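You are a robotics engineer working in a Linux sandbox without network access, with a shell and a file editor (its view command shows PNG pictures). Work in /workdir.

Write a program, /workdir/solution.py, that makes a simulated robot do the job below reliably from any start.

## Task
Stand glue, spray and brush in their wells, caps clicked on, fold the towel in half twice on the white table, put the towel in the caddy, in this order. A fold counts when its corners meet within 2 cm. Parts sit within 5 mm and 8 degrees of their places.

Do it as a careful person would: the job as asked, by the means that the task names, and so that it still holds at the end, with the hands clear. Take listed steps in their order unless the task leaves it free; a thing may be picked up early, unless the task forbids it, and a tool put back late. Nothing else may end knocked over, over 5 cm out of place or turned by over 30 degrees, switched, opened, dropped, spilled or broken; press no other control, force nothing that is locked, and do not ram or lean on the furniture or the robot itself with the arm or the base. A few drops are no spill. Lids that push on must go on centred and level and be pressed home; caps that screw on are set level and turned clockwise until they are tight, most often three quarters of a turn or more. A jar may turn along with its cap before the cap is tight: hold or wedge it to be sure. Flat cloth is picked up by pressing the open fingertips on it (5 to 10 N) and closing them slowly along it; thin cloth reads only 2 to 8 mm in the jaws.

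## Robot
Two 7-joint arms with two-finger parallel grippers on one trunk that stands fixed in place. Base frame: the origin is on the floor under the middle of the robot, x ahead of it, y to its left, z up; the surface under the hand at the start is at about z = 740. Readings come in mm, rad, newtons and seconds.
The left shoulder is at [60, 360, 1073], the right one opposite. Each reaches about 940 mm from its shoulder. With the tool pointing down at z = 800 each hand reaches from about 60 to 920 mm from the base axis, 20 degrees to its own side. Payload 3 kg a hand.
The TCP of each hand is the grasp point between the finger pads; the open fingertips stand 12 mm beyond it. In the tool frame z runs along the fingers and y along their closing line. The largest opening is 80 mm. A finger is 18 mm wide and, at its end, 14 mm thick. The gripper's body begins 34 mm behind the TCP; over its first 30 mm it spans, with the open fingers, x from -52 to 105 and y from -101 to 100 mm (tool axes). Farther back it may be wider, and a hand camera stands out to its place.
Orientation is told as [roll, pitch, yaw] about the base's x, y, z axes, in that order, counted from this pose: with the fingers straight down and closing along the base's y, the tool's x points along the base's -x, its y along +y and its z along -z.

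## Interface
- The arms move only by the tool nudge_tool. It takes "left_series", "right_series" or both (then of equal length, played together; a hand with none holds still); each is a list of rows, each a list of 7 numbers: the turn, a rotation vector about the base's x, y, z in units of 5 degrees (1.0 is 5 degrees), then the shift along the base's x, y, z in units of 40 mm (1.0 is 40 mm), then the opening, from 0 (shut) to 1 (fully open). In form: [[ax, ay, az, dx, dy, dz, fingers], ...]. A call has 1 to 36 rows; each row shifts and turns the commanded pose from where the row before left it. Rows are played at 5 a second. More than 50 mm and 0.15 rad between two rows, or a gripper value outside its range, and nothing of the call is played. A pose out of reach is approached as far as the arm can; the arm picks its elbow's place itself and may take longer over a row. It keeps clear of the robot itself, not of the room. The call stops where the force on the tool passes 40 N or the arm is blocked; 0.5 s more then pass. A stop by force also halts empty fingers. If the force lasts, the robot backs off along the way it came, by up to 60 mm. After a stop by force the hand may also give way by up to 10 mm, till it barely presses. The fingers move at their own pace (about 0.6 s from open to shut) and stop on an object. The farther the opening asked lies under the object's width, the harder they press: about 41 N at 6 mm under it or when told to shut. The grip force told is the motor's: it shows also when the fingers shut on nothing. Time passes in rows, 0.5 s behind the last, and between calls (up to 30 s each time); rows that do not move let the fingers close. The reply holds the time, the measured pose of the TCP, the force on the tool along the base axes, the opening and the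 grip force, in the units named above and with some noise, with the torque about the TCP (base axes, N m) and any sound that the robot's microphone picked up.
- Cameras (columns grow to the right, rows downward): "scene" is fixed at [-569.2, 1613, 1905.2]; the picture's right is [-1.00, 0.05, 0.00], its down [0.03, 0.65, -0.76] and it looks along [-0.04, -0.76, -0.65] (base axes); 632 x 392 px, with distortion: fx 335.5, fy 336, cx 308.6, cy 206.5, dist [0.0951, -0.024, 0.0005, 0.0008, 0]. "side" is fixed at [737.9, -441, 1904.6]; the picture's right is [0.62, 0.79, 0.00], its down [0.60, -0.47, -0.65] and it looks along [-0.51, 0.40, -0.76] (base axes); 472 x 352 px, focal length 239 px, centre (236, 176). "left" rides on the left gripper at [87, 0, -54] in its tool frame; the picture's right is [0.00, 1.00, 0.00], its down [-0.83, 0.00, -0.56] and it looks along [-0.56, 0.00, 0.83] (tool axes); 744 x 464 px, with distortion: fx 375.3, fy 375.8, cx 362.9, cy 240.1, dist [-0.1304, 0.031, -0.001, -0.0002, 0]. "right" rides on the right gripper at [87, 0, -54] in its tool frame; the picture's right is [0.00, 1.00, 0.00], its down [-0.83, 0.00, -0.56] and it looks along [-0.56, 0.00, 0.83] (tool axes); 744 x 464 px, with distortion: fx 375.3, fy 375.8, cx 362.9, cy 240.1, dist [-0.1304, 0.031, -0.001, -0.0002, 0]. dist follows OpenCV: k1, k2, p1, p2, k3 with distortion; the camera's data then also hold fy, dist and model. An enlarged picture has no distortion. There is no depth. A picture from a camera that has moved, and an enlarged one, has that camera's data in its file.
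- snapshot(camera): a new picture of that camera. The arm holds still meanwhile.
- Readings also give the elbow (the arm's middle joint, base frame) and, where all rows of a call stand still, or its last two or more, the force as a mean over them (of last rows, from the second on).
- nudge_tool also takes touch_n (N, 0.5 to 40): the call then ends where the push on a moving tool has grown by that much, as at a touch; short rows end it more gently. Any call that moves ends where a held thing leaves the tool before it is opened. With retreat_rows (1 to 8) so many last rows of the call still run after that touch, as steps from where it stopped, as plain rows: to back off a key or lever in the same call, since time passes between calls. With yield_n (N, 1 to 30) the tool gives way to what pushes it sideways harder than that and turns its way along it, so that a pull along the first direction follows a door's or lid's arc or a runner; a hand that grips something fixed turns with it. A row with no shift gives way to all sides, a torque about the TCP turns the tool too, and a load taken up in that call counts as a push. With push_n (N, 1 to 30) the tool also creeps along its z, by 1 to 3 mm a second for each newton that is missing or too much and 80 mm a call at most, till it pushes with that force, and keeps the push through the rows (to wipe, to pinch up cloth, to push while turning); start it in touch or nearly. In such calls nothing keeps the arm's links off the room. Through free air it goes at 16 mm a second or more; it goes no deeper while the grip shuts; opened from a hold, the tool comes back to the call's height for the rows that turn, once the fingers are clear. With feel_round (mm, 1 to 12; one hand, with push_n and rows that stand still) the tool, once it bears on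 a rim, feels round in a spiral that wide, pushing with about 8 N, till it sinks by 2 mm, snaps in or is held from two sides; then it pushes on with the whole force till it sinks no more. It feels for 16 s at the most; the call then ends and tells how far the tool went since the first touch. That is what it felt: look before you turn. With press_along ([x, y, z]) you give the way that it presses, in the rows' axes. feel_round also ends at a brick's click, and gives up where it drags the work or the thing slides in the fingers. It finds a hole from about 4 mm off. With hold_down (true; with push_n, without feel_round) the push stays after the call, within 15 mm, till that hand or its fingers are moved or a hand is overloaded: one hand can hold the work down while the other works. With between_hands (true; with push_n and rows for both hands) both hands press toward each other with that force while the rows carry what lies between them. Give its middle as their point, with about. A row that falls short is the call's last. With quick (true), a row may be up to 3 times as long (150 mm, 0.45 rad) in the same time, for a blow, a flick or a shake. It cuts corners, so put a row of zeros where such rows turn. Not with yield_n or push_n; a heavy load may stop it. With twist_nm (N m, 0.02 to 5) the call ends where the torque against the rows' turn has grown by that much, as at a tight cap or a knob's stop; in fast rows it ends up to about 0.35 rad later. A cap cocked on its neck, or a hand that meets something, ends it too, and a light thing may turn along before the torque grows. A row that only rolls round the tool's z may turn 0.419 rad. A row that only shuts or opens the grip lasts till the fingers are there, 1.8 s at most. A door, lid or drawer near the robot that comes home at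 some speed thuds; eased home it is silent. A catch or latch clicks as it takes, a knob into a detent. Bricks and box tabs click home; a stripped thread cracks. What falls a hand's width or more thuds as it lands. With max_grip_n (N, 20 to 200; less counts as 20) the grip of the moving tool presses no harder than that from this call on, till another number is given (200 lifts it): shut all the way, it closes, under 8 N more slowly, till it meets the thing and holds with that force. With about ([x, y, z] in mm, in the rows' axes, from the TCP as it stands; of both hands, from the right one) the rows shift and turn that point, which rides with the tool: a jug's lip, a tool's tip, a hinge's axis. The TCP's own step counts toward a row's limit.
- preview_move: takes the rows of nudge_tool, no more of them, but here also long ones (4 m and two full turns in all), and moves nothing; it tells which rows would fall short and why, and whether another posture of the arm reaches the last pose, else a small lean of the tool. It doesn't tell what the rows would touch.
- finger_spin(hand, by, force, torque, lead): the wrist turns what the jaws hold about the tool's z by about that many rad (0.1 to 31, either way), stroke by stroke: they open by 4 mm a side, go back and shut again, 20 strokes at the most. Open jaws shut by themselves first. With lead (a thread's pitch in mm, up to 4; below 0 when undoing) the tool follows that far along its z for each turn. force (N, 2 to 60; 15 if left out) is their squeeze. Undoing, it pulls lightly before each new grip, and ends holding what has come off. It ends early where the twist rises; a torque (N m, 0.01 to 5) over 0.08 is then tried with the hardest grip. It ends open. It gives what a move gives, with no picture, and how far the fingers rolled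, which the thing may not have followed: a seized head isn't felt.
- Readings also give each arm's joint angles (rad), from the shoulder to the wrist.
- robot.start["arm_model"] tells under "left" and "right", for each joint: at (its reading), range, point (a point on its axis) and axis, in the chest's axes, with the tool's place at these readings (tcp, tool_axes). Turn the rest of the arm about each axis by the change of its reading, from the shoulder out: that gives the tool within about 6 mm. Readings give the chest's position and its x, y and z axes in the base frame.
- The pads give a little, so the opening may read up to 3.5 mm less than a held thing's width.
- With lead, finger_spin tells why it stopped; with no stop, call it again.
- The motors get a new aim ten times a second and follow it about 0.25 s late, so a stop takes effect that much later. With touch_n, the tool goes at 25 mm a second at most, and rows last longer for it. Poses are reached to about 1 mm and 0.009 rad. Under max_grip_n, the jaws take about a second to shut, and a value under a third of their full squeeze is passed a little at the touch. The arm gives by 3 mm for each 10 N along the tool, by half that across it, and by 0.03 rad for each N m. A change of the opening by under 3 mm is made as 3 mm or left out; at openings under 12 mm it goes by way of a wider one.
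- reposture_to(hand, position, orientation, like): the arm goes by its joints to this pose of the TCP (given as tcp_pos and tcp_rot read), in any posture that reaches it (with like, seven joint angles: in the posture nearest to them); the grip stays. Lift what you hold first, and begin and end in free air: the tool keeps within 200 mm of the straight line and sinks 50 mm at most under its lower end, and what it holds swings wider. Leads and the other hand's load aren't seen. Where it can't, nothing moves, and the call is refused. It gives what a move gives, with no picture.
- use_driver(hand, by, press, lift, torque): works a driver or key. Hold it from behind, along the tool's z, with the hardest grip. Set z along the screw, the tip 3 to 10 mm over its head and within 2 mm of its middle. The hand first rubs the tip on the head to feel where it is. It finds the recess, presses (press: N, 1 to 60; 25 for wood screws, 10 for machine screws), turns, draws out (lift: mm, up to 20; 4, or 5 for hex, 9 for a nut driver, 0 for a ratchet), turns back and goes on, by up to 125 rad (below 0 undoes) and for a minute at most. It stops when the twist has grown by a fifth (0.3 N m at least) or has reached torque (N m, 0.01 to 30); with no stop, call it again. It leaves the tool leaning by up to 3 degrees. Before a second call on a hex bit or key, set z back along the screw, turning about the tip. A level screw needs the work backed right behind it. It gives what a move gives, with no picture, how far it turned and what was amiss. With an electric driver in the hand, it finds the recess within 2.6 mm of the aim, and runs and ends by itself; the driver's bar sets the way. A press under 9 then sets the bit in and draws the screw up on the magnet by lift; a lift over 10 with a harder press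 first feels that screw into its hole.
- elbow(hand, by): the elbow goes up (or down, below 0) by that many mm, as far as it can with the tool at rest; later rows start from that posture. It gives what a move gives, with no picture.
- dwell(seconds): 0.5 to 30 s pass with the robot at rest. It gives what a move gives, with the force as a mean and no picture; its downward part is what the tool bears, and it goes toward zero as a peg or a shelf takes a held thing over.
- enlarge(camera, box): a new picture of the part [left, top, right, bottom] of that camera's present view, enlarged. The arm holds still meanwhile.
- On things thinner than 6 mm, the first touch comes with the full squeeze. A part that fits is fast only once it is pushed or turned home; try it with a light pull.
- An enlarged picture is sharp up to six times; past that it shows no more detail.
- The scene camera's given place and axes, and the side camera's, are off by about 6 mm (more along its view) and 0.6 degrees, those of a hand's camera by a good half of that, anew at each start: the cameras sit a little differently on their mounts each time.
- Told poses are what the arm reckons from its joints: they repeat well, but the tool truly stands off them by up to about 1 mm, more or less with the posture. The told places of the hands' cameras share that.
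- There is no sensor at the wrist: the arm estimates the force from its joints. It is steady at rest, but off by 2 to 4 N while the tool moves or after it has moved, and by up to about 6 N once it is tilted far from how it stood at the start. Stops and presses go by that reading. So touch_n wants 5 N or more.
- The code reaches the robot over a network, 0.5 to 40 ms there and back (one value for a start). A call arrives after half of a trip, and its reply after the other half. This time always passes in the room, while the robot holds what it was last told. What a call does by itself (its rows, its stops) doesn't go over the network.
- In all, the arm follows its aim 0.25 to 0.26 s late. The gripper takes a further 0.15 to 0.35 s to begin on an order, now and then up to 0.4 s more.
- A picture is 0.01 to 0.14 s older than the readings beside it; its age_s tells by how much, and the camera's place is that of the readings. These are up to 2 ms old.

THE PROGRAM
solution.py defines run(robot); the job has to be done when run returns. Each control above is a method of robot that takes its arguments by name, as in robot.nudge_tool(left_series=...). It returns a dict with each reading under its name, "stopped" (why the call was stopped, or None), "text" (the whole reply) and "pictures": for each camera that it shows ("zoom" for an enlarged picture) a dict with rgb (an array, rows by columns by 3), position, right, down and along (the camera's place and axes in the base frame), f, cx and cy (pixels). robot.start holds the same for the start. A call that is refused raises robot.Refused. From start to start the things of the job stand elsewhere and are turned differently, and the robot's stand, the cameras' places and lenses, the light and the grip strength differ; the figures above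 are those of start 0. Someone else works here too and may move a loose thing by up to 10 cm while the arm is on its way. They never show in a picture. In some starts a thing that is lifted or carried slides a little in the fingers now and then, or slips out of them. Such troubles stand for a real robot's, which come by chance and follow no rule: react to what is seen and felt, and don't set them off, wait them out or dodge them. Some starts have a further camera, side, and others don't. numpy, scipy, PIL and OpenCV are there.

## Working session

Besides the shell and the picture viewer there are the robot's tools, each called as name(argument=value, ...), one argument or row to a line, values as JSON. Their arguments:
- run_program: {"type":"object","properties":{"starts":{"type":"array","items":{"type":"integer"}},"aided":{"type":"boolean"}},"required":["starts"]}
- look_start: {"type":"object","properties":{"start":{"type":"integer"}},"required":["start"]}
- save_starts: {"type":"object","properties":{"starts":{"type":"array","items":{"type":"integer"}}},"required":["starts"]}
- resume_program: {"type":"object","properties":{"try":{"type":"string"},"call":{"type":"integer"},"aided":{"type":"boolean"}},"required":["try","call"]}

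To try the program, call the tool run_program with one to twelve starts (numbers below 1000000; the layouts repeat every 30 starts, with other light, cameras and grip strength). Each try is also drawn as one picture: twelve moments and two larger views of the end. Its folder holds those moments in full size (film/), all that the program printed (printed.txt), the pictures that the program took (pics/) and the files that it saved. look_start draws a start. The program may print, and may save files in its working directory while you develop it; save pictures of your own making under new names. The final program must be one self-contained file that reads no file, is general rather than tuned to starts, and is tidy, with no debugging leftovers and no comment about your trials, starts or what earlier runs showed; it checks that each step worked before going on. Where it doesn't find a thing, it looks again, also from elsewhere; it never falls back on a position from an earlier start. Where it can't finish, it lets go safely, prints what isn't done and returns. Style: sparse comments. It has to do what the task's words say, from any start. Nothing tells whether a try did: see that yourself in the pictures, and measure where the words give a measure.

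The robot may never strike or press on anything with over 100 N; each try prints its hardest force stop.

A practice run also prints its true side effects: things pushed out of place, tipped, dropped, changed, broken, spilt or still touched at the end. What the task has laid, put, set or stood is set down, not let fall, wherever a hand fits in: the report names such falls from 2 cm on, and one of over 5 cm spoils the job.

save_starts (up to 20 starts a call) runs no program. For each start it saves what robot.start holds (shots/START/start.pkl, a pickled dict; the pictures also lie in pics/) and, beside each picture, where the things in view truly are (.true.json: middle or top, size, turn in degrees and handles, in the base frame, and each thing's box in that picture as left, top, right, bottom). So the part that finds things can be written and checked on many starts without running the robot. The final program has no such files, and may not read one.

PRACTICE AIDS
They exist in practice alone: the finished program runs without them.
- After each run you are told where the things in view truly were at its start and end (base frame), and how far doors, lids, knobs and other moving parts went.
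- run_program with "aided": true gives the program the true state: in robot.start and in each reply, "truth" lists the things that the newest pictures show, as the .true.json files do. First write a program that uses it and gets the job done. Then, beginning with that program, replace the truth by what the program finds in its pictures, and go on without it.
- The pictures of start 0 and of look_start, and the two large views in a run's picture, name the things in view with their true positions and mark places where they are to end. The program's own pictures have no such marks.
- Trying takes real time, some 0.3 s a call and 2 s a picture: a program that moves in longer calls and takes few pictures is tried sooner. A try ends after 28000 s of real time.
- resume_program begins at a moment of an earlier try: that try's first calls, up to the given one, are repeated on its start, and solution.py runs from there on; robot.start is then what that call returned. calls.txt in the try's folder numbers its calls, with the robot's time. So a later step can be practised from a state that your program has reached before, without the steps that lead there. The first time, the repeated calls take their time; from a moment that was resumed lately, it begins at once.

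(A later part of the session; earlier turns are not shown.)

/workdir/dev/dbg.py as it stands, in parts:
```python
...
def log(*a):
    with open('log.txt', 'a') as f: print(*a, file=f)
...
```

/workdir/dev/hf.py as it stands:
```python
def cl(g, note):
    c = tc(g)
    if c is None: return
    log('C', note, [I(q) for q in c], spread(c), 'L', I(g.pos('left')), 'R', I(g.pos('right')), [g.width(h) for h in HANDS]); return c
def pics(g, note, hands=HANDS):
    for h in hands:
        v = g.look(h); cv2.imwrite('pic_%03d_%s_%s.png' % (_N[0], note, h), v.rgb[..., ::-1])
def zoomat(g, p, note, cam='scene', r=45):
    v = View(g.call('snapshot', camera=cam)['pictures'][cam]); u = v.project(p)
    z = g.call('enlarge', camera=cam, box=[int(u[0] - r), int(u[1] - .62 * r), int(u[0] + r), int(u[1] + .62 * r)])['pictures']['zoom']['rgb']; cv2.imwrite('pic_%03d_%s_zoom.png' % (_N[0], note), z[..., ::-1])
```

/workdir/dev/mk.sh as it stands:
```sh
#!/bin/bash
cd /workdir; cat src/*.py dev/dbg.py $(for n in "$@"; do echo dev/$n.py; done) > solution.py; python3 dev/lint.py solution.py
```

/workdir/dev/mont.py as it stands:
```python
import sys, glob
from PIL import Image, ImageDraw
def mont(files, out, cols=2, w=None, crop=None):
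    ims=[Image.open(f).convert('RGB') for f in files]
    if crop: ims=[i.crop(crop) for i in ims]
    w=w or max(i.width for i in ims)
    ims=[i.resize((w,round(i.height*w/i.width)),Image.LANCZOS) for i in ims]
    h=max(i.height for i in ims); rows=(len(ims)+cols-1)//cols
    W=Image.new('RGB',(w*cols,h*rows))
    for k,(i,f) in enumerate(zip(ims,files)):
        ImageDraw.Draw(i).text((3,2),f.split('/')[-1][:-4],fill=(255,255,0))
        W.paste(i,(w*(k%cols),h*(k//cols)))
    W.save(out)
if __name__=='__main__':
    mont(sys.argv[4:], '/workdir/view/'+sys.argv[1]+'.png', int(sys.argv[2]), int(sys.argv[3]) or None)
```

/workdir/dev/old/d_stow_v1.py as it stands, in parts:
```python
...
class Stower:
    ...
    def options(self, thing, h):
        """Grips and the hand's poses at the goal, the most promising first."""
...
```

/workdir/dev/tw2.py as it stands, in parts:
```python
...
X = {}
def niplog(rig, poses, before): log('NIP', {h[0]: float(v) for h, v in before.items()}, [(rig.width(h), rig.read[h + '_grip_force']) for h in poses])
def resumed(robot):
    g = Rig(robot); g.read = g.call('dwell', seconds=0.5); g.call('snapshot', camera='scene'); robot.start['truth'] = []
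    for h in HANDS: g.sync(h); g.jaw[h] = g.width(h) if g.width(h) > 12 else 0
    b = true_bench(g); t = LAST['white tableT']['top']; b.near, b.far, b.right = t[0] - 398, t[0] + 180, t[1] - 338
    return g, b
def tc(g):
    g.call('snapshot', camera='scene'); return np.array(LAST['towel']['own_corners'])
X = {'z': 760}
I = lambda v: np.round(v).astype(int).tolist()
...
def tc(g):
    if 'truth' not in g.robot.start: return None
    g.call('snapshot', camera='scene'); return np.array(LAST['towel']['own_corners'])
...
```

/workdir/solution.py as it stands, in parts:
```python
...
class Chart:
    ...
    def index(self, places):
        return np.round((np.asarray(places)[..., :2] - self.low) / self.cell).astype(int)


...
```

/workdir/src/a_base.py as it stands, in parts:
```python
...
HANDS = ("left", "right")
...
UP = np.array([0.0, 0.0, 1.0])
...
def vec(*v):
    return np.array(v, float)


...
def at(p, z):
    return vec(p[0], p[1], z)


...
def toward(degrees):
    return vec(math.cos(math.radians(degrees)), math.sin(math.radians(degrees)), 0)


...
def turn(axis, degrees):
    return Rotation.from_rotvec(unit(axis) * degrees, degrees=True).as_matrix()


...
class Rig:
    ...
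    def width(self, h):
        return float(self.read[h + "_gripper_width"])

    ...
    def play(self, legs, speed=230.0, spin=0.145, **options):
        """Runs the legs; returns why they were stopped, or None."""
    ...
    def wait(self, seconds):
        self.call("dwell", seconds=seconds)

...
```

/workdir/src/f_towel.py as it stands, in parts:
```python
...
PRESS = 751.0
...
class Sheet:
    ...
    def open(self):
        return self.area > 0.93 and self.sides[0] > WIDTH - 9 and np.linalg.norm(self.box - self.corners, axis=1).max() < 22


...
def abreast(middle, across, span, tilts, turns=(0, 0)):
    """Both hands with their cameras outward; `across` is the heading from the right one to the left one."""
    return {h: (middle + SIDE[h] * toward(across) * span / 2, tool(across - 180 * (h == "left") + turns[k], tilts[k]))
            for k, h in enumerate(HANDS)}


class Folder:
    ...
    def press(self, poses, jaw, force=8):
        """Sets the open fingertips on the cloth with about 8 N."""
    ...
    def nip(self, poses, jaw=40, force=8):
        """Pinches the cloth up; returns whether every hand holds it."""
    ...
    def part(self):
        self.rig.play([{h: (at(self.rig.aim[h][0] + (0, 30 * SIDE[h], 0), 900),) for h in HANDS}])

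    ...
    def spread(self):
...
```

```bash
cd /workdir; grep -E "^(REL|NOTE)|!!" runs/047_start9/log.txt | cut -c1-250; python3 dev/mont.py m 2 600 runs/047_start9/pic_*
```

```text
REL roll 0 z 845 dir 1 spread 45 / 45 [[-7, 1, 4], [-6, -1, 2], [6, -2, 1], [38, 4, 5]] len 82
REL roll 0 z 820 dir 1 spread 42 / 42 [[-6, 1, 4], [-6, -1, 2], [6, -3, 1], [35, 7, 4]] len 110
REL roll 0 z 800 dir 1 spread 40 / 40 [[-6, 0, 5], [-6, 0, 2], [6, -2, 1], [33, 8, 4]] len 124
REL roll 0 z 785 dir 1 spread 38 / 38 [[-6, 0, 5], [-6, 0, 1], [6, -2, 1], [30, 9, 4]] len 130
REL roll 0 z 772 dir 1 spread 36 / 36 [[-6, 0, 6], [-6, 0, 2], [6, -2, 1], [28, 8, 4]] len 134
REL roll 0 z 845 dir -1 spread 35 / 35 [[-30, 2, 1], [-4, -2, 1], [4, 2, 2], [6, -2, 3]] len 82
REL roll 0 z 820 dir -1 spread 32 / 32 [[-26, 6, 1], [-2, -2, 1], [2, 2, 2], [4, -2, 3]] len 108
REL roll 0 z 800 dir -1 spread 29 / 29 [[-24, 6, 1], [-3, -2, 1], [3, 2, 2], [4, -2, 3]] len 122
REL roll 0 z 785 dir -1 spread 27 / 27 [[-23, 6, 1], [-3, -2, 1], [3, 2, 2], [3, -2, 4]] len 129
REL roll 0 z 772 dir -1 spread 26 / 26 [[-22, 6, 1], [-2, -2, 1], [2, 2, 2], [2, -2, 4]] len 135
REL roll 30 z 845 dir 1 spread 34 / 34 [[-2, 0, 3], [-5, -1, 1], [2, 0, 1], [29, 3, 3]] len 93
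REL roll 30 z 820 dir 1 spread 32 / 32 [[-2, -1, 4], [-6, -1, 1], [2, 1, 1], [25, 6, 2]] len 117
REL roll 30 z 800 dir 1 spread 30 / 30 [[-1, -1, 4], [-6, -1, 1], [1, 1, 1], [23, 6, 2]] len 132
REL roll 30 z 785 dir 1 spread 25 / 25 [[-2, -1, 4], [-6, -1, 1], [2, 1, 1], [18, 6, 2]] len 138
REL roll 30 z 772 dir 1 spread 25 / 25 [[-2, -1, 4], [-6, -1, 1], [2, 1, 1], [18, 6, 2]] len 144
REL roll 30 z 845 dir -1 spread 28 / 28 [[-18, 0, 1], [2, 0, 1], [10, 0, 2], [-2, 4, 2]] len 88
REL roll 30 z 820 dir -1 spread 25 / 25 [[-15, 1, 1], [2, -1, 1], [10, -1, 2], [-2, 3, 2]] len 113
REL roll 30 z 800 dir -1 spread 23 / 23 [[-14, 0, 1], [3, -2, 1], [9, 0, 2], [-3, 2, 2]] len 129
REL roll 30 z 785 dir -1 spread 22 / 22 [[-13, 2, 1], [3, -2, 1], [9, -2, 2], [-3, 2, 3]] len 135
REL roll 30 z 772 dir -1 spread 20 / 20 [[-12, 2, 1], [4, -2, 1], [8, -2, 2], [-4, 2, 3]] len 140
REL roll 50 z 845 dir 1 spread 73 / 73 [[10, 24, 1], [-10, -32, 1], [-11, -22, 5], [40, 22, 5]] len 96
REL roll 50 z 820 dir 1 spread 84 / 84 [[11, 22, 1], [-24, -28, 1], [-11, -22, 2], [42, 24, 5]] len 133
REL roll 50 z 800 dir 1 spread 84 / 84 [[12, 21, 1], [-24, -27, 1], [-12, -21, 2], [43, 24, 8]] len 146
#81 nudge_tool w4.3 t490.9 | L [585.9, -57.8, 790.7] r[-50, -9, -78] F[-3.5, -0.5, 1.1] w2.3 g36 | R [574.9, -188.2, 792.4] r[51, -10, 78] F[-2.4, -2.7, 3.3] w3.7 g37 !! stopped in row 2 (right hand): the force on the tool passed its limit at 40 N (t
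NOTE stopped in row 2 (right hand): the force on the tool passed its limit at 40 N (the readings are from after the stop); the commanded pose is now the measured one
REL roll 50 z 785 dir 1 spread 80 / 80 [[16, 23, 1], [-26, -27, 1], [-16, -23, 2], [36, 25, 1]] len 155
REL roll 50 z 845 dir -1 spread 108 / 108 [[-31, 46, 1], [0, -28, 1], [0, -57, 1], [2, 28, 1]] len 90
REL roll 50 z 820 dir -1 spread 116 / 116 [[-35, 48, 3], [8, -29, 4], [6, -60, 1], [-6, 29, 1]] len 122
#94 nudge_tool w3.4 t503.2 | L [499.6, -58.7, 799.6] r[51, -9, -101] F[1.1, -1.7, 2.2] w2.3 g36 | R [507.0, -187.9, 804.5] r[-51, -10, 101] F[2.2, 1.6, 3.0] w3.5 g36 !! right hand out of reach, approached as far as the arm can: row 2 (row 2: joint 5 
NOTE out of reach
REL roll 50 z 800 dir -1 spread 118 / 118 [[-34, 48, 1], [6, -28, 7], [22, -56, 1], [-6, 28, 1]] len 139
#96 nudge_tool w2.3 t504.0 | L [484.2, -57.2, 792.0] r[51, -9, -101] F[0.9, -1.4, 2.6] w2.3 g36 | R [504.9, -187.2, 803.2] r[-51, -10, 102] F[0.7, 0.6, 1.8] w3.5 g36 !! right hand out of reach, approached as far as the arm can: row 1 (row 1: joint 5 
NOTE out of reach
REL roll 50 z 785 dir -1 spread 118 / 118 [[-30, 44, 1], [12, -31, 6], [30, -58, 1], [-12, 31, 1]] len 147
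```

View /workdir/view/m.png

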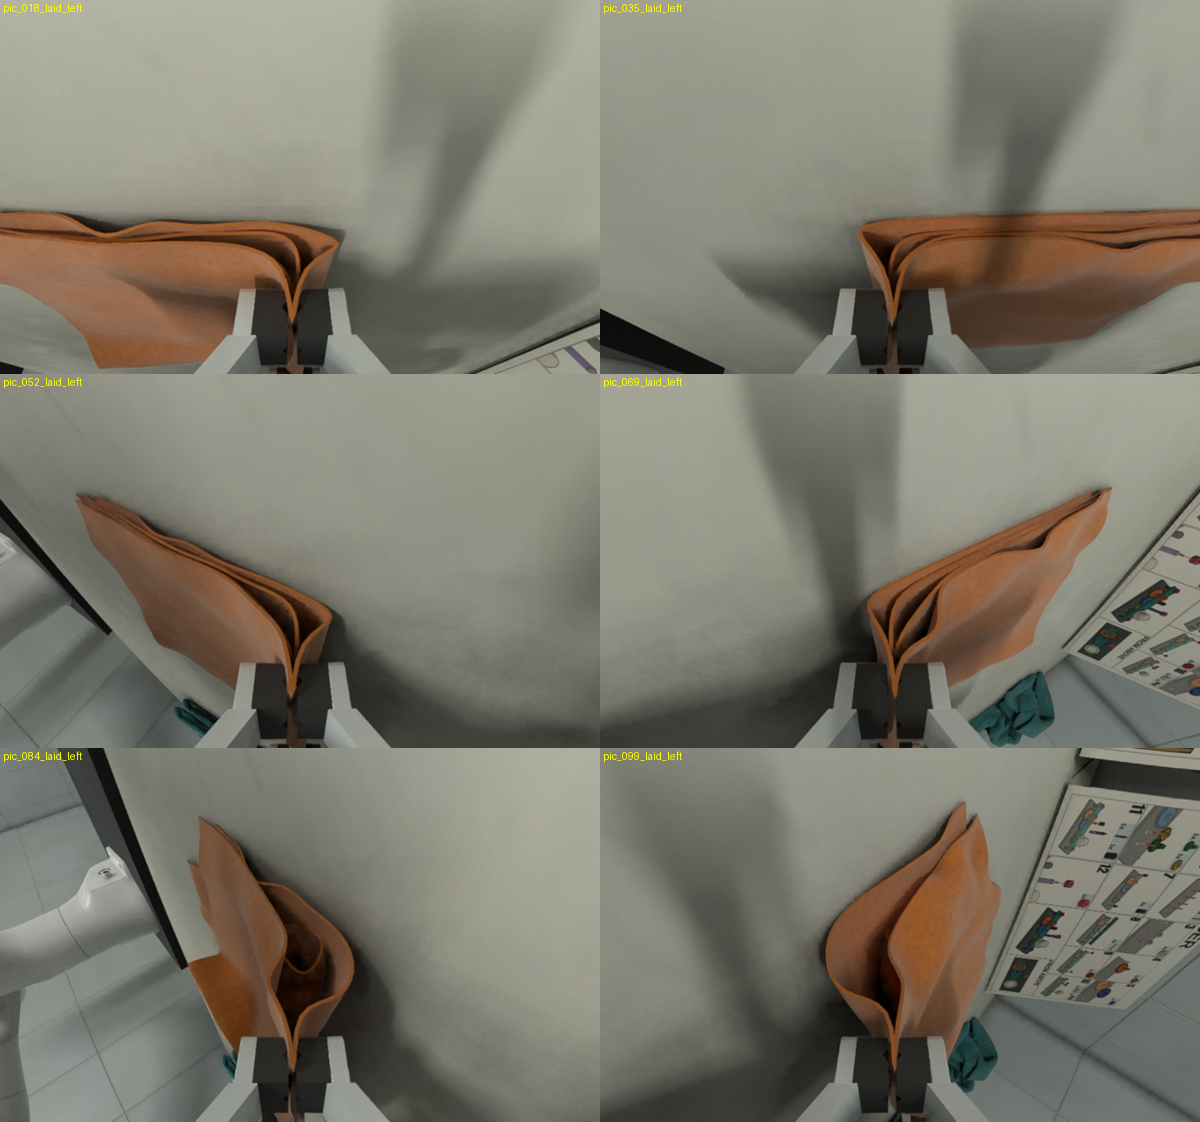

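```bash
cd /workdir; cat >> dev/hf.py <<'EOF'
def variant(options):
    k = int(open('/workdir/dev/counter').read()); open('/workdir/dev/counter', 'w').write(str(k + 1)); log('VAR', k, options[k % len(options)]); return options[k % len(options)]
def rel(g, note):
    c = tc(g); m = np.median(c, axis=0); log('REL', note, spread(c), [I(q - at(m, 740)) for q in c], [g.width(h) for h in HANDS])
EOF
echo 0 > dev/counter
cat > dev/e35.py <<'EOF'
V = [dict(inset=6, jaw=44, force=8, t=(-15, -15)), dict(inset=20, jaw=44, force=8, t=(-15, -15)), dict(inset=10, jaw=80, force=8, t=(-15, -15)),
     dict(inset=10, jaw=32, force=8, t=(-15, -15)), dict(inset=14, jaw=44, force=5, t=(-4, -20))]
def run(robot):
    v = variant(V)
    g, b = resumed(robot); f = Folder(b)
    mid = vec(567, -123.4, 0); a0 = 180; span = 159 - 2 * v['inset']; t = v['t']
    P = lambda p, z, a: abreast(at(p, z), a, span, t)
    f.nip(P(mid, PRESS + 2.5, a0), v['jaw'], v['force']); cl(g, 'nipped')
    g.play([P(mid, 935, a0)], speed=100); g.wait(0.5); rel(g, 'hang'); pics(g, 'hang', ['left'])
    g.play([P(mid + (0, -60, 0), 912, a0)], speed=100); g.wait(0.5)
    g.play([P(mid + (0, a - 60, 0), z, a0) for a, z in ((70, 888), (130, 850), (190, 785), (210, 764))], speed=150)
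    rel(g, 'laid'); pics(g, 'laid', ['left'])
EOF
bash dev/mk.sh tw2 hf e35
```

```text
(no output)
```

resume_program(
  try="043_start9",
  call=225,
  aided=true,
)

```text
start 9: the program ran to its end; ended at 420 s after 21 calls; force stops 0; side effects: bed towel is still touched; picture: runs/048_start9/film.png
truly, at the start (base frame, mm): glue stick middle [428.0, 334.0, 786.0], turned 85.0 degrees; bed spray middle [416.0, 213.0, 792.0], turned 85.0 degrees; nozzle brush middle [539.0, 261.0, 752.0], turned 175.0 degrees; glue cap middle [476.0, 207.0, 757.0], turned 85.0 degrees; spray cap middle [488.0, 329.0, 760.0], turned 85.0 degrees; towel middle [431.0, -160.0, 764.0], its own corners [[383.0, -165.0, 742.0], [428.0, -270.0, 750.0], [426.0, -155.0, 794.0], [471.0, -30.0, 741.0]], 25% lying open; white table top [646.0, -183.0, 740.0], turned -90.0 degrees; caddy top [477.0, 267.0, 744.0], turned 85.0 degrees; caddy middle [447.0, 270.0, 756.0], turned 85.0 degrees; fan carrier middle [636.0, 639.0, 764.0], turned 0.0 degrees; winder leaflet middle [935.0, -293.0, 873.0], turned -90.0 degrees; box leaflet middle [935.0, 157.0, 873.0], turned -90.0 degrees
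truly, at the end (base frame, mm): glue stick middle [428.0, 334.0, 786.0], turned 85.0 degrees; bed spray middle [416.0, 213.0, 792.0], turned 85.0 degrees; nozzle brush middle [539.0, 261.0, 752.0], turned 175.0 degrees; glue cap middle [476.0, 207.0, 757.0], turned 85.0 degrees; spray cap middle [488.0, 329.0, 760.0], turned 85.0 degrees; towel middle [564.0, -50.0, 753.0], its own corners [[500.0, -129.0, 749.0], [500.0, -117.0, 744.0], [491.0, -113.0, 746.0], [487.0, -93.0, 748.0]], 23% lying open; white table top [646.0, -183.0, 740.0], turned -90.0 degrees; caddy top [477.0, 267.0, 744.0], turned 85.0 degrees; caddy middle [447.0, 270.0, 756.0], turned 85.0 degrees; box leaflet middle [935.0, 157.0, 873.0], turned -90.0 degrees; winder leaflet middle [935.0, -293.0, 873.0], turned -90.0 degrees
```

```bash
cd /workdir; cat dev/counter; grep -E "^(VAR|NIP|C |REL|NOTE)|!!" runs/048_start9/log.txt | cut -c1-250; cat runs/048_start9/printed.txt | tail -5
```

```text
1VAR 0 {'inset': 6, 'jaw': 44, 'force': 8, 't': (-15, -15)}
NIP {'l': 4.7, 'r': 2.4} [(5.8, 5.6), (2.5, 36.1)]
C nipped [[489, -262, 743], [492, -265, 741], [491, 17, 741], [490, 15, 741]] spread 282 / 282 L [493, -124, 756] R [640, -124, 756] [5.8, 2.5]
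REL hang spread 20 / 21 [[2, -10, 43], [6, 2, 37], [-2, -2, 38], [-8, 6, 50]] [5.8, 2.5]
#18 nudge_tool w9.7 t418.5 | L [493.7, 7.5, 785.5] r[0, -15, 0] F[0.3, 1.0, 0.4] w5.8 g5 | R [640.0, -4.1, 795.6] r[0, -15, -180] F[-2.2, -2.0, 2.0] w2.5 g36 !! right hand out of reach, approached as far as the arm can: row 9 (row 9: joint 1, 2 at it
REL laid spread 38 / 38 [[4, -14, 9], [5, -2, 4], [-4, 2, 6], [-8, 22, 8]] [5.8, 2.5]
```

```bash
cd /workdir; python3 - <<'EOF'
s=open('dev/e35.py').read()
a=s.index("    g.play([P(mid + (0, -60, 0), 912")
s=s[:a]+'''    g.play([P(vec(420, mid[1], 0), 930, a) for a in np.linspace(a0, 90, 7)[1:]], speed=100, spin=0.1); g.play([P(vec(420, mid[1], 0), 912, 90)]); g.wait(0.5)
    g.play([P(vec(420 + a, mid[1], 0), z, 90) for a, z in ((90, 888), (160, 850), (230, 785), (255, 764))], speed=150)
    rel(g, 'laid'); pics(g, 'laid', ['left'])
'''
open('dev/e35.py','w').write(s)
EOF
bash dev/mk.sh tw2 hf e35
```

```text
(no output)
```

resume_program(
  try="043_start9",
  call=225,
  aided=true,
)

```text
start 9: the program ran to its end; ended at 419 s after 22 calls; force stops 0; side effects: bed towel is still touched; picture: runs/049_start9/film.png
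truly, at the start (base frame, mm): glue stick middle [428.0, 334.0, 786.0], turned 85.0 degrees; bed spray middle [416.0, 213.0, 792.0], turned 85.0 degrees; nozzle brush middle [539.0, 261.0, 752.0], turned 175.0 degrees; glue cap middle [476.0, 207.0, 757.0], turned 85.0 degrees; spray cap middle [488.0, 329.0, 760.0], turned 85.0 degrees; towel middle [431.0, -160.0, 764.0], its own corners [[383.0, -165.0, 742.0], [428.0, -270.0, 750.0], [426.0, -155.0, 794.0], [471.0, -30.0, 741.0]], 25% lying open; white table top [646.0, -183.0, 740.0], turned -90.0 degrees; caddy top [477.0, 267.0, 744.0], turned 85.0 degrees; caddy middle [447.0, 270.0, 756.0], turned 85.0 degrees; fan carrier middle [636.0, 639.0, 764.0], turned 0.0 degrees; winder leaflet middle [935.0, -293.0, 873.0], turned -90.0 degrees; box leaflet middle [935.0, 157.0, 873.0], turned -90.0 degrees
truly, at the end (base frame, mm): glue stick middle [428.0, 334.0, 786.0], turned 85.0 degrees; bed spray middle [416.0, 213.0, 792.0], turned 85.0 degrees; nozzle brush middle [539.0, 261.0, 752.0], turned 175.0 degrees; glue cap middle [476.0, 207.0, 757.0], turned 85.0 degrees; spray cap middle [488.0, 329.0, 760.0], turned 85.0 degrees; towel middle [613.0, -117.0, 745.0], its own corners [[536.0, -43.0, 745.0], [534.0, -44.0, 742.0], [542.0, -46.0, 741.0], [561.0, -36.0, 743.0]], 24% lying open; white table top [646.0, -183.0, 740.0], turned -90.0 degrees; caddy top [477.0, 267.0, 744.0], turned 85.0 degrees; winder leaflet middle [935.0, -293.0, 873.0], turned -90.0 degrees; box leaflet middle [935.0, 157.0, 873.0], turned -90.0 degrees; caddy middle [447.0, 270.0, 756.0], turned 85.0 degrees
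```

resume_program(
  try="043_start9",
  call=225,
  aided=true,
)

```text
start 9: the program ran to its end; ended at 420 s after 22 calls; force stops 0; side effects: bed towel is still touched; picture: runs/050_start9/film.png
truly, at the start (base frame, mm): glue stick middle [428.0, 334.0, 786.0], turned 85.0 degrees; bed spray middle [416.0, 213.0, 792.0], turned 85.0 degrees; nozzle brush middle [539.0, 261.0, 752.0], turned 175.0 degrees; glue cap middle [476.0, 207.0, 757.0], turned 85.0 degrees; spray cap middle [488.0, 329.0, 760.0], turned 85.0 degrees; towel middle [431.0, -160.0, 764.0], its own corners [[383.0, -165.0, 742.0], [428.0, -270.0, 750.0], [426.0, -155.0, 794.0], [471.0, -30.0, 741.0]], 25% lying open; white table top [646.0, -183.0, 740.0], turned -90.0 degrees; caddy top [477.0, 267.0, 744.0], turned 85.0 degrees; caddy middle [447.0, 270.0, 756.0], turned 85.0 degrees; fan carrier middle [636.0, 639.0, 764.0], turned 0.0 degrees; winder leaflet middle [935.0, -293.0, 873.0], turned -90.0 degrees; box leaflet middle [935.0, 157.0, 873.0], turned -90.0 degrees
truly, at the end (base frame, mm): glue stick middle [428.0, 334.0, 786.0], turned 85.0 degrees; bed spray middle [416.0, 213.0, 792.0], turned 85.0 degrees; nozzle brush middle [539.0, 261.0, 752.0], turned 175.0 degrees; glue cap middle [476.0, 207.0, 757.0], turned 85.0 degrees; spray cap middle [488.0, 329.0, 760.0], turned 85.0 degrees; towel middle [629.0, -116.0, 748.0], its own corners [[553.0, -42.0, 745.0], [556.0, -43.0, 741.0], [567.0, -40.0, 741.0], [585.0, -38.0, 741.0]], 22% lying open; white table top [646.0, -183.0, 740.0], turned -90.0 degrees; caddy top [477.0, 267.0, 744.0], turned 85.0 degrees; winder leaflet middle [935.0, -293.0, 873.0], turned -90.0 degrees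; box leaflet middle [935.0, 157.0, 873.0], turned -90.0 degrees; caddy middle [447.0, 270.0, 756.0], turned 85.0 degrees
```

resume_program(
  try="043_start9",
  call=225,
  aided=true,
)

```text
start 9: the program ran to its end; ended at 419 s after 22 calls; force stops 0; side effects: bed towel is still touched; picture: runs/051_start9/film.png
truly, at the start (base frame, mm): glue stick middle [428.0, 334.0, 786.0], turned 85.0 degrees; bed spray middle [416.0, 213.0, 792.0], turned 85.0 degrees; nozzle brush middle [539.0, 261.0, 752.0], turned 175.0 degrees; glue cap middle [476.0, 207.0, 757.0], turned 85.0 degrees; spray cap middle [488.0, 329.0, 760.0], turned 85.0 degrees; towel middle [431.0, -160.0, 764.0], its own corners [[383.0, -165.0, 742.0], [428.0, -270.0, 750.0], [426.0, -155.0, 794.0], [471.0, -30.0, 741.0]], 25% lying open; white table top [646.0, -183.0, 740.0], turned -90.0 degrees; caddy top [477.0, 267.0, 744.0], turned 85.0 degrees; caddy middle [447.0, 270.0, 756.0], turned 85.0 degrees; fan carrier middle [636.0, 639.0, 764.0], turned 0.0 degrees; winder leaflet middle [935.0, -293.0, 873.0], turned -90.0 degrees; box leaflet middle [935.0, 157.0, 873.0], turned -90.0 degrees
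truly, at the end (base frame, mm): glue stick middle [428.0, 334.0, 786.0], turned 85.0 degrees; bed spray middle [416.0, 213.0, 792.0], turned 85.0 degrees; nozzle brush middle [539.0, 261.0, 752.0], turned 175.0 degrees; glue cap middle [476.0, 207.0, 757.0], turned 85.0 degrees; spray cap middle [488.0, 329.0, 760.0], turned 85.0 degrees; towel middle [574.0, -178.0, 754.0], its own corners [[507.0, -195.0, 772.0], [484.0, -233.0, 774.0], [547.0, -182.0, 741.0], [502.0, -174.0, 743.0]], 24% lying open; white table top [646.0, -183.0, 740.0], turned -90.0 degrees; caddy top [477.0, 267.0, 744.0], turned 85.0 degrees; winder leaflet middle [935.0, -293.0, 873.0], turned -90.0 degrees; box leaflet middle [935.0, 157.0, 873.0], turned -90.0 degrees; caddy middle [447.0, 270.0, 756.0], turned 85.0 degrees
```

resume_program(
  try="043_start9",
  call=225,
  aided=true,
)

```text
start 9: the program ran to its end; ended at 423 s after 22 calls; force stops 0; side effects: bed towel is still touched; picture: runs/052_start9/film.png
truly, at the start (base frame, mm): glue stick middle [428.0, 334.0, 786.0], turned 85.0 degrees; bed spray middle [416.0, 213.0, 792.0], turned 85.0 degrees; nozzle brush middle [539.0, 261.0, 752.0], turned 175.0 degrees; glue cap middle [476.0, 207.0, 757.0], turned 85.0 degrees; spray cap middle [488.0, 329.0, 760.0], turned 85.0 degrees; towel middle [431.0, -160.0, 764.0], its own corners [[383.0, -165.0, 742.0], [428.0, -270.0, 750.0], [426.0, -155.0, 794.0], [471.0, -30.0, 741.0]], 25% lying open; white table top [646.0, -183.0, 740.0], turned -90.0 degrees; caddy top [477.0, 267.0, 744.0], turned 85.0 degrees; caddy middle [447.0, 270.0, 756.0], turned 85.0 degrees; fan carrier middle [636.0, 639.0, 764.0], turned 0.0 degrees;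 winder leaflet middle [935.0, -293.0, 873.0], turned -90.0 degrees; box leaflet middle [935.0, 157.0, 873.0], turned -90.0 degrees
truly, at the end (base frame, mm): glue stick middle [428.0, 334.0, 786.0], turned 85.0 degrees; bed spray middle [416.0, 213.0, 792.0], turned 85.0 degrees; nozzle brush middle [539.0, 261.0, 752.0], turned 175.0 degrees; glue cap middle [476.0, 207.0, 757.0], turned 85.0 degrees; spray cap middle [488.0, 329.0, 760.0], turned 85.0 degrees; towel middle [612.0, -121.0, 745.0], its own corners [[533.0, -49.0, 744.0], [532.0, -49.0, 742.0], [541.0, -51.0, 741.0], [553.0, -45.0, 741.0]], 23% lying open; white table top [646.0, -183.0, 740.0], turned -90.0 degrees; caddy top [477.0, 267.0, 744.0], turned 85.0 degrees; winder leaflet middle [935.0, -293.0, 873.0], turned -90.0 degrees; box leaflet middle [935.0, 157.0, 873.0], turned -90.0 degrees; caddy middle [447.0, 270.0, 756.0], turned 85.0 degrees
```

```bash
cd /workdir; for r in 049 050 051 052; do grep -E "^(VAR|NIP|C |REL|NOTE)|!!" runs/${r}_start9/log.txt | cut -c1-200; done; python3 - <<'EOF'
import glob,sys
sys.path.insert(0,'dev')
from mont import mont
fs=[sorted(glob.glob('runs/%03d_start9/pic_*'%r)) for r in range(48,53)]
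mont([f[0] for f in fs]+[f[1] for f in fs],'view/m.png',5,360,(190,40,550,440))
EOF
```

```text
VAR 1 {'inset': 20, 'jaw': 44, 'force': 8, 't': (-15, -15)}
NIP {'l': 7.3, 'r': 6.7} [(3.5, 36.0), (4.4, 36.0)]
C nipped [[491, -262, 743], [494, -265, 741], [492, 16, 741], [490, 13, 741]] spread 281 / 281 L [508, -123, 757] R [626, -124, 756] [3.5, 4.4]
REL hang spread 23 / 23 [[-2, -11, 46], [4, -1, 36], [2, 1, 38], [-7, 11, 52]] [3.5, 4.4]
REL laid spread 28 / 28 [[-3, 0, 5], [-5, 0, 2], [3, -2, 1], [22, 8, 3]] [3.2, 4.4]
VAR 2 {'inset': 10, 'jaw': 80, 'force': 8, 't': (-15, -15)}
NIP {'l': 4.3, 'r': 6.5} [(4.4, 35.8), (3.5, 35.8)]
C nipped [[490, -248, 744], [493, -250, 741], [487, -5, 741], [485, -8, 741]] spread 245 / 245 L [497, -123, 758] R [636, -124, 756] [4.4, 3.5]
REL hang spread 16 / 17 [[-1, -6, 61], [6, 2, 55], [1, -2, 57], [-1, 10, 66]] [4.4, 3.5]
REL laid spread 32 / 32 [[-8, -1, 4], [-6, -2, 1], [6, 1, 1], [24, 3, 1]] [4.4, 3.2]
VAR 3 {'inset': 10, 'jaw': 32, 'force': 8, 't': (-15, -15)}
NIP {'l': 3.9, 'r': 2.7} [(0.0, 28.0), (1.6, 36.1)]
C nipped [[487, -260, 742], [492, -267, 741], [484, 20, 741], [483, 17, 741]] spread 287 / 287 L [497, -123, 756] R [637, -123, 756] [0.0, 1.6]
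REL hang spread 134 / 134 [[0, -38, 9], [-10, -74, 1], [6, 60, 1], [0, 38, 4]] [0.0, 1.6]
REL laid spread 80 / 87 [[2, -6, 32], [-20, -44, 34], [42, 6, 1], [-2, 14, 3]] [0.0, 1.6]
VAR 4 {'inset': 14, 'jaw': 44, 'force': 5, 't': (-4, -20)}
NIP {'l': -0.9, 'r': 3.7} [(6.0, 7.1), (3.9, 36.0)]
C nipped [[493, -264, 743], [497, -267, 741], [492, 17, 741], [490, 15, 741]] spread 284 / 284 L [501, -124, 757] R [632, -124, 757] [6.0, 3.9]
REL hang spread 18 / 18 [[1, -10, 42], [4, 0, 37], [-1, 0, 39], [-4, 8, 47]] [6.0, 3.9]
REL laid spread 21 / 21 [[-4, 0, 4], [-5, 0, 2], [4, -2, 1], [16, 4, 1]] [5.8, 3.7]
```

View /workdir/view/m.png

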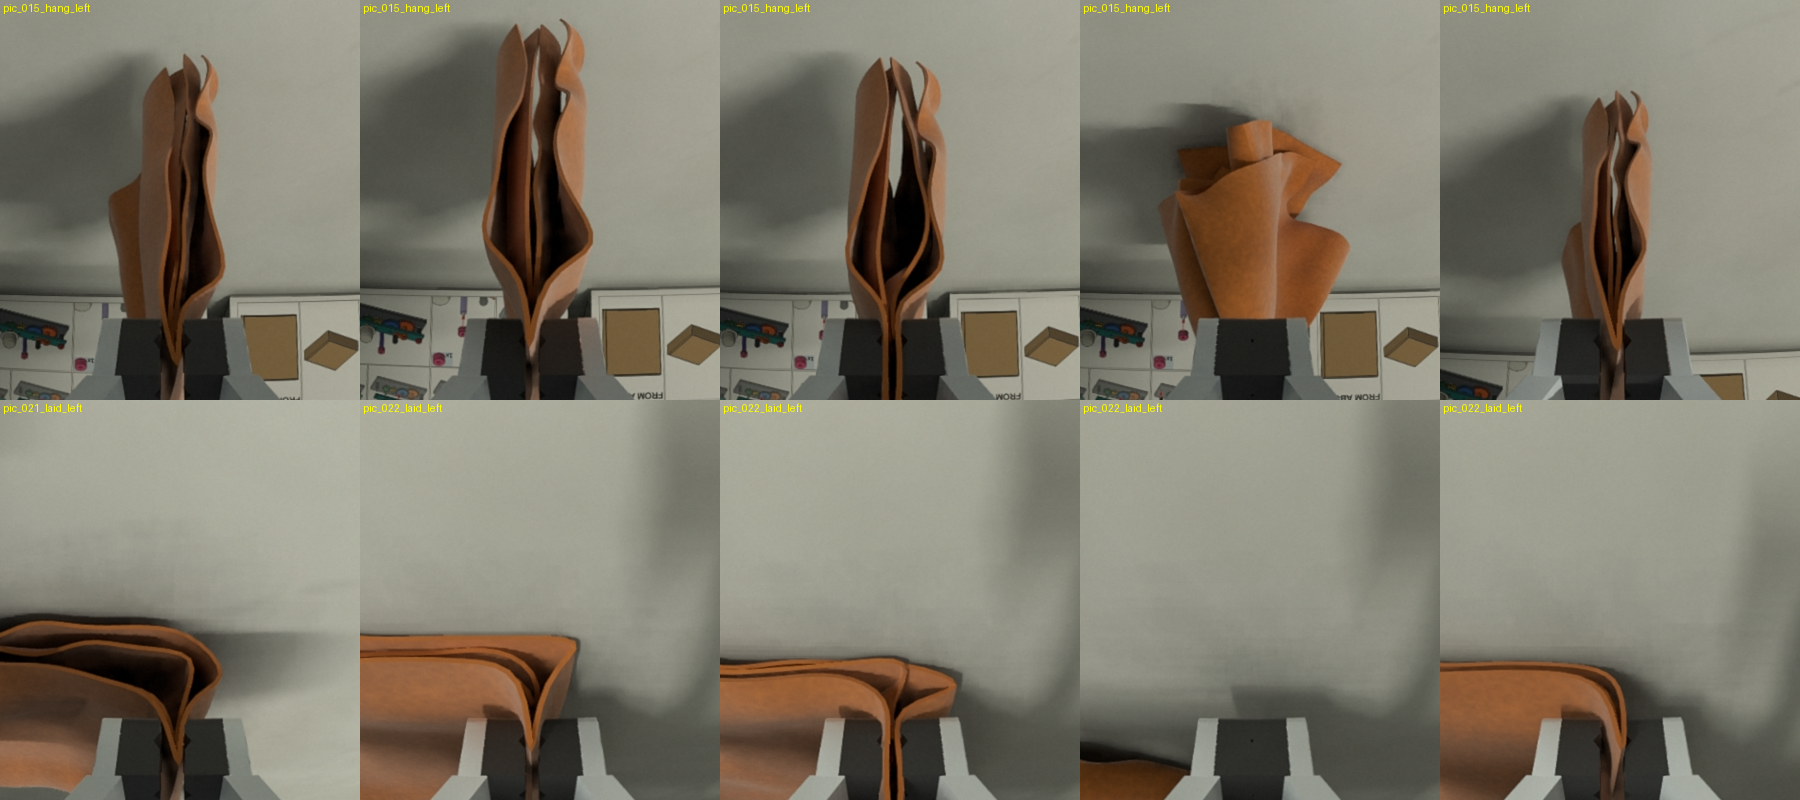

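```bash
cd /workdir; grep -B6 "^NIP" runs/052_start9/log.txt | cut -c1-230; echo 0 > dev/counter; cat > dev/e35.py <<'EOF'
V = [dict(inset=14, jaw=44, force=10, t=(-4, -20)), dict(inset=14, jaw=44, force=4, t=(-15, -15)), dict(inset=14, jaw=76, force=8, t=(-15, -15), stage=(26, 14))]
def run(robot):
    v = variant(V)
    g, b = resumed(robot); f = Folder(b)
    mid = vec(567, -123.4, 0); a0 = 180; span = 159 - 2 * v['inset']; t = v['t']
    def P(p, z, a, roll=0): return {h: (q, turn(toward(a), roll) @ ax) for h, (q, ax) in abreast(at(p, z), a, span, t).items()}
    if 'stage' in v:
        f.press(P(mid, PRESS + 2.5, a0), v['jaw'], v['force'])
        g.play([{h: (None, None, v['stage'][0]) for h in HANDS} | {'rows': 6, 'slow': True}]); g.play([{h: (g.aim[h][0] + v['stage'][1] * UP,) for h in HANDS}], speed=50); pics(g, 'tent', ['left'])
        g.play([{h: (None, None, 0) for h in HANDS}], max_grip_n=40); niplog(g, HANDS, X['before'])
    else: f.nip(P(mid, PRESS + 2.5, a0), v['jaw'], v['force'])
    cl(g, 'nipped')
    g.play([P(mid, 935, a0)], speed=100); g.wait(0.5); rel(g, 'hang'); pics(g, 'hang', ['left'])
    g.play([P(vec(420, mid[1], 0), 930, a) for a in np.linspace(a0, 90, 7)[1:]], speed=100, spin=0.1); g.play([P(vec(420, mid[1], 0), 912, 90, 25)]); g.wait(0.5)
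    g.play([P(vec(420 + a, mid[1], 0), z, 90, 25) for a, z in ((90, 888), (160, 850), (230, 790), (255, 770))], speed=150)
    rel(g, 'laid'); pics(g, 'laid', ['left'])
    g.play([{h: (None, None, 24) for h in HANDS}]); g.play([P(vec(700, mid[1], 0), 790, 90, 25), P(vec(690, mid[1], 0), 850, 90)], speed=80); rel(g, 'up'); f.part()
EOF
bash dev/mk.sh tw2 hf e35
```

```text
#4 nudge_tool w3.3 t398.5 | L [501.1, -123.3, 831.0] r[0, -4, 0] F[-1.6, 1.9, 2.1] w43.7 g0
#5 nudge_tool w1.2 t399.6 | L [501.4, -122.4, 767.6] r[0, -4, 0] F[-1.1, 2.3, 1.3] w43.7 g0 | R [632.4, -123.2, 768.3] r[0, -20, -180] F[-1.9, -3.2, 2.5] w43.9 g0
#6 nudge_tool w2.3 t400.5 | L [501.2, -123.4, 757.6] r[0, -4, 0] F[-0.7, 2.0, -0.2] w43.7 g0 | R [632.6, -123.3, 757.1] r[0, -20, -180] F[0.7, -3.6, 1.8] w43.9 g0
#7 nudge_tool w1.9 t401.2 | L [501.2, -124.1, 755.6] r[0, -4, 0] F[1.4, 1.4, 0.4] w43.7 g0 | R [633.2, -123.5, 756.3] r[0, -20, -180] F[-0.7, -3.6, 6.2] w43.9 g0
#8 nudge_tool w19.0 t406.7 | L [501.1, -123.9, 755.4] r[0, -4, 0] F[0.2, 0.7, 1.9] w6.2 g7 | R [633.3, -123.3, 756.4] r[0, -19, -180] F[1.2, -2.0, 5.5] w3.9 g36
#9 nudge_tool w3.9 t407.8 | L [500.9, -123.9, 757.3] r[0, -4, 0] F[-0.9, 1.3, -1.2] w6.0 g7 | R [632.3, -123.8, 757.3] r[0, -20, -180] F[1.6, -2.2, 1.7] w3.9 g36
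NIP {'l': -0.9, 'r': 3.7} [(6.0, 7.1), (3.9, 36.0)]
```

resume_program(
  try="043_start9",
  call=225,
  aided=true,
)

```text
start 9: the program ran to its end; ended at 424 s after 26 calls; force stops 0; side effects: none; picture: runs/053_start9/film.png
truly, at the start (base frame, mm): glue stick middle [428.0, 334.0, 786.0], turned 85.0 degrees; bed spray middle [416.0, 213.0, 792.0], turned 85.0 degrees; nozzle brush middle [539.0, 261.0, 752.0], turned 175.0 degrees; glue cap middle [476.0, 207.0, 757.0], turned 85.0 degrees; spray cap middle [488.0, 329.0, 760.0], turned 85.0 degrees; towel middle [431.0, -160.0, 764.0], its own corners [[383.0, -165.0, 742.0], [428.0, -270.0, 750.0], [426.0, -155.0, 794.0], [471.0, -30.0, 741.0]], 25% lying open; white table top [646.0, -183.0, 740.0], turned -90.0 degrees; caddy top [477.0, 267.0, 744.0], turned 85.0 degrees; caddy middle [447.0, 270.0, 756.0], turned 85.0 degrees; fan carrier middle [636.0, 639.0, 764.0], turned 0.0 degrees; winder leaflet middle [935.0, -293.0, 873.0], turned -90.0 degrees; box leaflet middle [935.0, 157.0, 873.0], turned -90.0 degrees
truly, at the end (base frame, mm): glue stick middle [428.0, 334.0, 786.0], turned 85.0 degrees; bed spray middle [416.0, 213.0, 792.0], turned 85.0 degrees; nozzle brush middle [539.0, 261.0, 752.0], turned 175.0 degrees; glue cap middle [476.0, 207.0, 757.0], turned 85.0 degrees; spray cap middle [488.0, 329.0, 760.0], turned 85.0 degrees; towel middle [605.0, -122.0, 745.0], its own corners [[524.0, -53.0, 745.0], [523.0, -54.0, 741.0], [534.0, -51.0, 741.0], [540.0, -48.0, 741.0]], 26% lying open; white table top [646.0, -183.0, 740.0], turned -90.0 degrees; caddy top [477.0, 267.0, 744.0], turned 85.0 degrees; winder leaflet middle [935.0, -293.0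, 873.0], turned -90.0 degrees; box leaflet middle [935.0, 157.0, 873.0], turned -90.0 degrees; caddy middle [447.0, 270.0, 756.0], turned 85.0 degrees
```

resume_program(
  try="043_start9",
  call=225,
  aided=true,
)

```text
start 9: the program ran to its end; ended at 427 s after 26 calls; force stops 0; side effects: none; picture: runs/054_start9/film.png
truly, at the start (base frame, mm): glue stick middle [428.0, 334.0, 786.0], turned 85.0 degrees; bed spray middle [416.0, 213.0, 792.0], turned 85.0 degrees; nozzle brush middle [539.0, 261.0, 752.0], turned 175.0 degrees; glue cap middle [476.0, 207.0, 757.0], turned 85.0 degrees; spray cap middle [488.0, 329.0, 760.0], turned 85.0 degrees; towel middle [431.0, -160.0, 764.0], its own corners [[383.0, -165.0, 742.0], [428.0, -270.0, 750.0], [426.0, -155.0, 794.0], [471.0, -30.0, 741.0]], 25% lying open; white table top [646.0, -183.0, 740.0], turned -90.0 degrees; caddy top [477.0, 267.0, 744.0], turned 85.0 degrees; caddy middle [447.0, 270.0, 756.0], turned 85.0 degrees; fan carrier middle [636.0, 639.0, 764.0], turned 0.0 degrees; winder leaflet middle [935.0, -293.0, 873.0], turned -90.0 degrees; box leaflet middle [935.0, 157.0, 873.0], turned -90.0 degrees
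truly, at the end (base frame, mm): glue stick middle [428.0, 334.0, 786.0], turned 85.0 degrees; bed spray middle [416.0, 213.0, 792.0], turned 85.0 degrees; nozzle brush middle [539.0, 261.0, 752.0], turned 175.0 degrees; glue cap middle [476.0, 207.0, 757.0], turned 85.0 degrees; spray cap middle [488.0, 329.0, 760.0], turned 85.0 degrees; towel middle [607.0, -117.0, 745.0], its own corners [[531.0, -46.0, 754.0], [532.0, -51.0, 744.0], [542.0, -41.0, 749.0], [554.0, -40.0, 749.0]], 27% lying open; white table top [646.0, -183.0, 740.0], turned -90.0 degrees; caddy top [477.0, 267.0, 744.0], turned 85.0 degrees; winder leaflet middle [935.0, -293.0, 873.0], turned -90.0 degrees; box leaflet middle [935.0, 157.0, 873.0], turned -90.0 degrees; caddy middle [447.0, 270.0, 756.0], turned 85.0 degrees
```

resume_program(
  try="043_start9",
  call=225,
  aided=true,
)

```text
start 9: the program ran to its end; ended at 428 s after 29 calls; force stops 0; side effects: none; picture: runs/055_start9/film.png
truly, at the start (base frame, mm): glue stick middle [428.0, 334.0, 786.0], turned 85.0 degrees; bed spray middle [416.0, 213.0, 792.0], turned 85.0 degrees; nozzle brush middle [539.0, 261.0, 752.0], turned 175.0 degrees; glue cap middle [476.0, 207.0, 757.0], turned 85.0 degrees; spray cap middle [488.0, 329.0, 760.0], turned 85.0 degrees; towel middle [431.0, -160.0, 764.0], its own corners [[383.0, -165.0, 742.0], [428.0, -270.0, 750.0], [426.0, -155.0, 794.0], [471.0, -30.0, 741.0]], 25% lying open; white table top [646.0, -183.0, 740.0], turned -90.0 degrees; caddy top [477.0, 267.0, 744.0], turned 85.0 degrees; caddy middle [447.0, 270.0, 756.0], turned 85.0 degrees; fan carrier middle [636.0, 639.0, 764.0], turned 0.0 degrees; winder leaflet middle [935.0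, -293.0, 873.0], turned -90.0 degrees; box leaflet middle [935.0, 157.0, 873.0], turned -90.0 degrees
truly, at the end (base frame, mm): glue stick middle [428.0, 334.0, 786.0], turned 85.0 degrees; bed spray middle [416.0, 213.0, 792.0], turned 85.0 degrees; nozzle brush middle [539.0, 261.0, 752.0], turned 175.0 degrees; glue cap middle [476.0, 207.0, 757.0], turned 85.0 degrees; spray cap middle [488.0, 329.0, 760.0], turned 85.0 degrees; towel middle [610.0, -125.0, 744.0], its own corners [[549.0, -44.0, 743.0], [546.0, -48.0, 742.0], [521.0, -61.0, 748.0], [539.0, -56.0, 748.0]], 27% lying open; white table top [646.0, -183.0, 740.0], turned -90.0 degrees; caddy top [477.0, 267.0, 744.0], turned 85.0 degrees; winder leaflet middle [935.0, -293.0, 873.0], turned -90.0 degrees; box leaflet middle [935.0, 157.0, 873.0], turned -90.0 degrees; caddy middle [447.0, 270.0, 756.0], turned 85.0 degrees
```

```bash
cd /workdir; for r in 053 054 055; do grep -E "^(VAR|NIP|C |REL|NOTE)|!!" runs/${r}_start9/log.txt | cut -c1-200; done; python3 - <<'EOF'
import glob,sys
sys.path.insert(0,'dev')
from mont import mont
fs=sum([sorted(glob.glob('runs/%03d_start9/pic_*'%r)) for r in range(53,56)],[])
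mont(fs,'view/m.png',4,400,(60,60,550,440))
EOF
```

```text
VAR 0 {'inset': 14, 'jaw': 44, 'force': 10, 't': (-4, -20)}
NIP {'l': 4.4, 'r': 5.5} [(3.2, 36.0), (3.7, 36.2)]
C nipped [[491, -260, 743], [494, -264, 741], [492, 16, 741], [491, 14, 741]] spread 280 / 280 L [502, -123, 756] R [633, -123, 756] [3.2, 3.7]
REL hang spread 18 / 19 [[0, -10, 47], [4, 0, 39], [0, 0, 40], [-4, 8, 51]] [3.2, 3.7]
#19 nudge_tool w12.7 t419.8 | L [660.8, -56.6, 781.7] r[-25, -4, -88] F[-1.0, -0.3, -1.1] w3.0 g36 | R [673.7, -188.2, 770.9] r[26, -18, 82] F[0.1, -0.9, 2.4] w3.7 g36 !! left hand out of reach, appro
REL laid spread 19 / 19 [[-6, -1, 5], [-6, -2, 1], [6, 1, 1], [12, 4, 1]] [3.0, 3.7]
#24 nudge_tool w2.4 t422.8 | L [661.5, -55.8, 781.0] r[-25, -4, -88] F[-0.5, 0.0, 1.6] w24.2 g0 | R [683.0, -189.0, 777.9] r[26, -18, 81] F[1.6, -4.5, 1.7] w23.7 g0 !! left hand out of reach, approach
REL up spread 18 / 18 [[-5, -1, 5], [-6, -2, 1], [5, 1, 1], [11, 4, 1]] [24.2, 23.7]
VAR 1 {'inset': 14, 'jaw': 44, 'force': 4, 't': (-15, -15)}
NIP {'l': 3.6, 'r': 3.2} [(3.0, 35.8), (6.2, 5.6)]
C nipped [[490, -262, 743], [493, -265, 741], [490, 15, 741], [488, 13, 741]] spread 280 / 280 L [502, -123, 758] R [632, -123, 757] [3.0, 6.2]
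REL hang spread 18 / 19 [[-1, -10, 46], [4, 0, 37], [1, 0, 38], [-6, 8, 51]] [3.0, 6.2]
REL laid spread 25 / 25 [[-6, -2, 14], [-5, -8, 5], [5, 2, 10], [17, 3, 9]] [3.0, 5.8]
#24 nudge_tool w1.9 t426.0 | L [684.8, -56.9, 779.6] r[-26, -14, -83] F[-0.2, 1.3, -1.4] w23.9 g0 | R [689.4, -188.8, 783.1] r[26, -13, 84] F[-0.2, -3.4, 2.1] w23.7 g0 !! left hand out of reach, appro
REL up spread 25 / 25 [[-6, -2, 14], [-5, -8, 4], [5, 2, 9], [17, 4, 9]] [23.9, 23.7]
VAR 2 {'inset': 14, 'jaw': 76, 'force': 8, 't': (-15, -15), 'stage': (26, 14)}
NIP {'l': 7.2, 'r': 5.6} [(6.4, 36.0), (10.6, 36.3)]
C nipped [[488, -245, 743], [491, -248, 741], [489, 15, 741], [487, 12, 741]] spread 263 / 263 L [501, -123, 768] R [632, -123, 768] [6.4, 10.6]
REL hang spread 16 / 33 [[-3, -2, 58], [2, 2, 52], [7, -2, 27], [-2, 11, 45]] [6.4, 9.9]
REL laid spread 33 / 33 [[6, 8, 4], [4, 4, 2], [-22, -9, 8], [-4, -4, 8]] [5.3, 3.0]
#27 nudge_tool w2.2 t426.9 | L [685.1, -57.4, 779.0] r[-26, -14, -84] F[0.0, 0.5, 0.3] w24.2 g0 | R [690.2, -189.0, 782.5] r[26, -13, 83] F[-1.0, -2.9, 0.5] w23.9 g0 !! left hand out of reach, approac
REL up spread 33 / 33 [[6, 8, 3], [4, 4, 2], [-22, -9, 8], [-4, -4, 8]] [24.2, 23.9]
```

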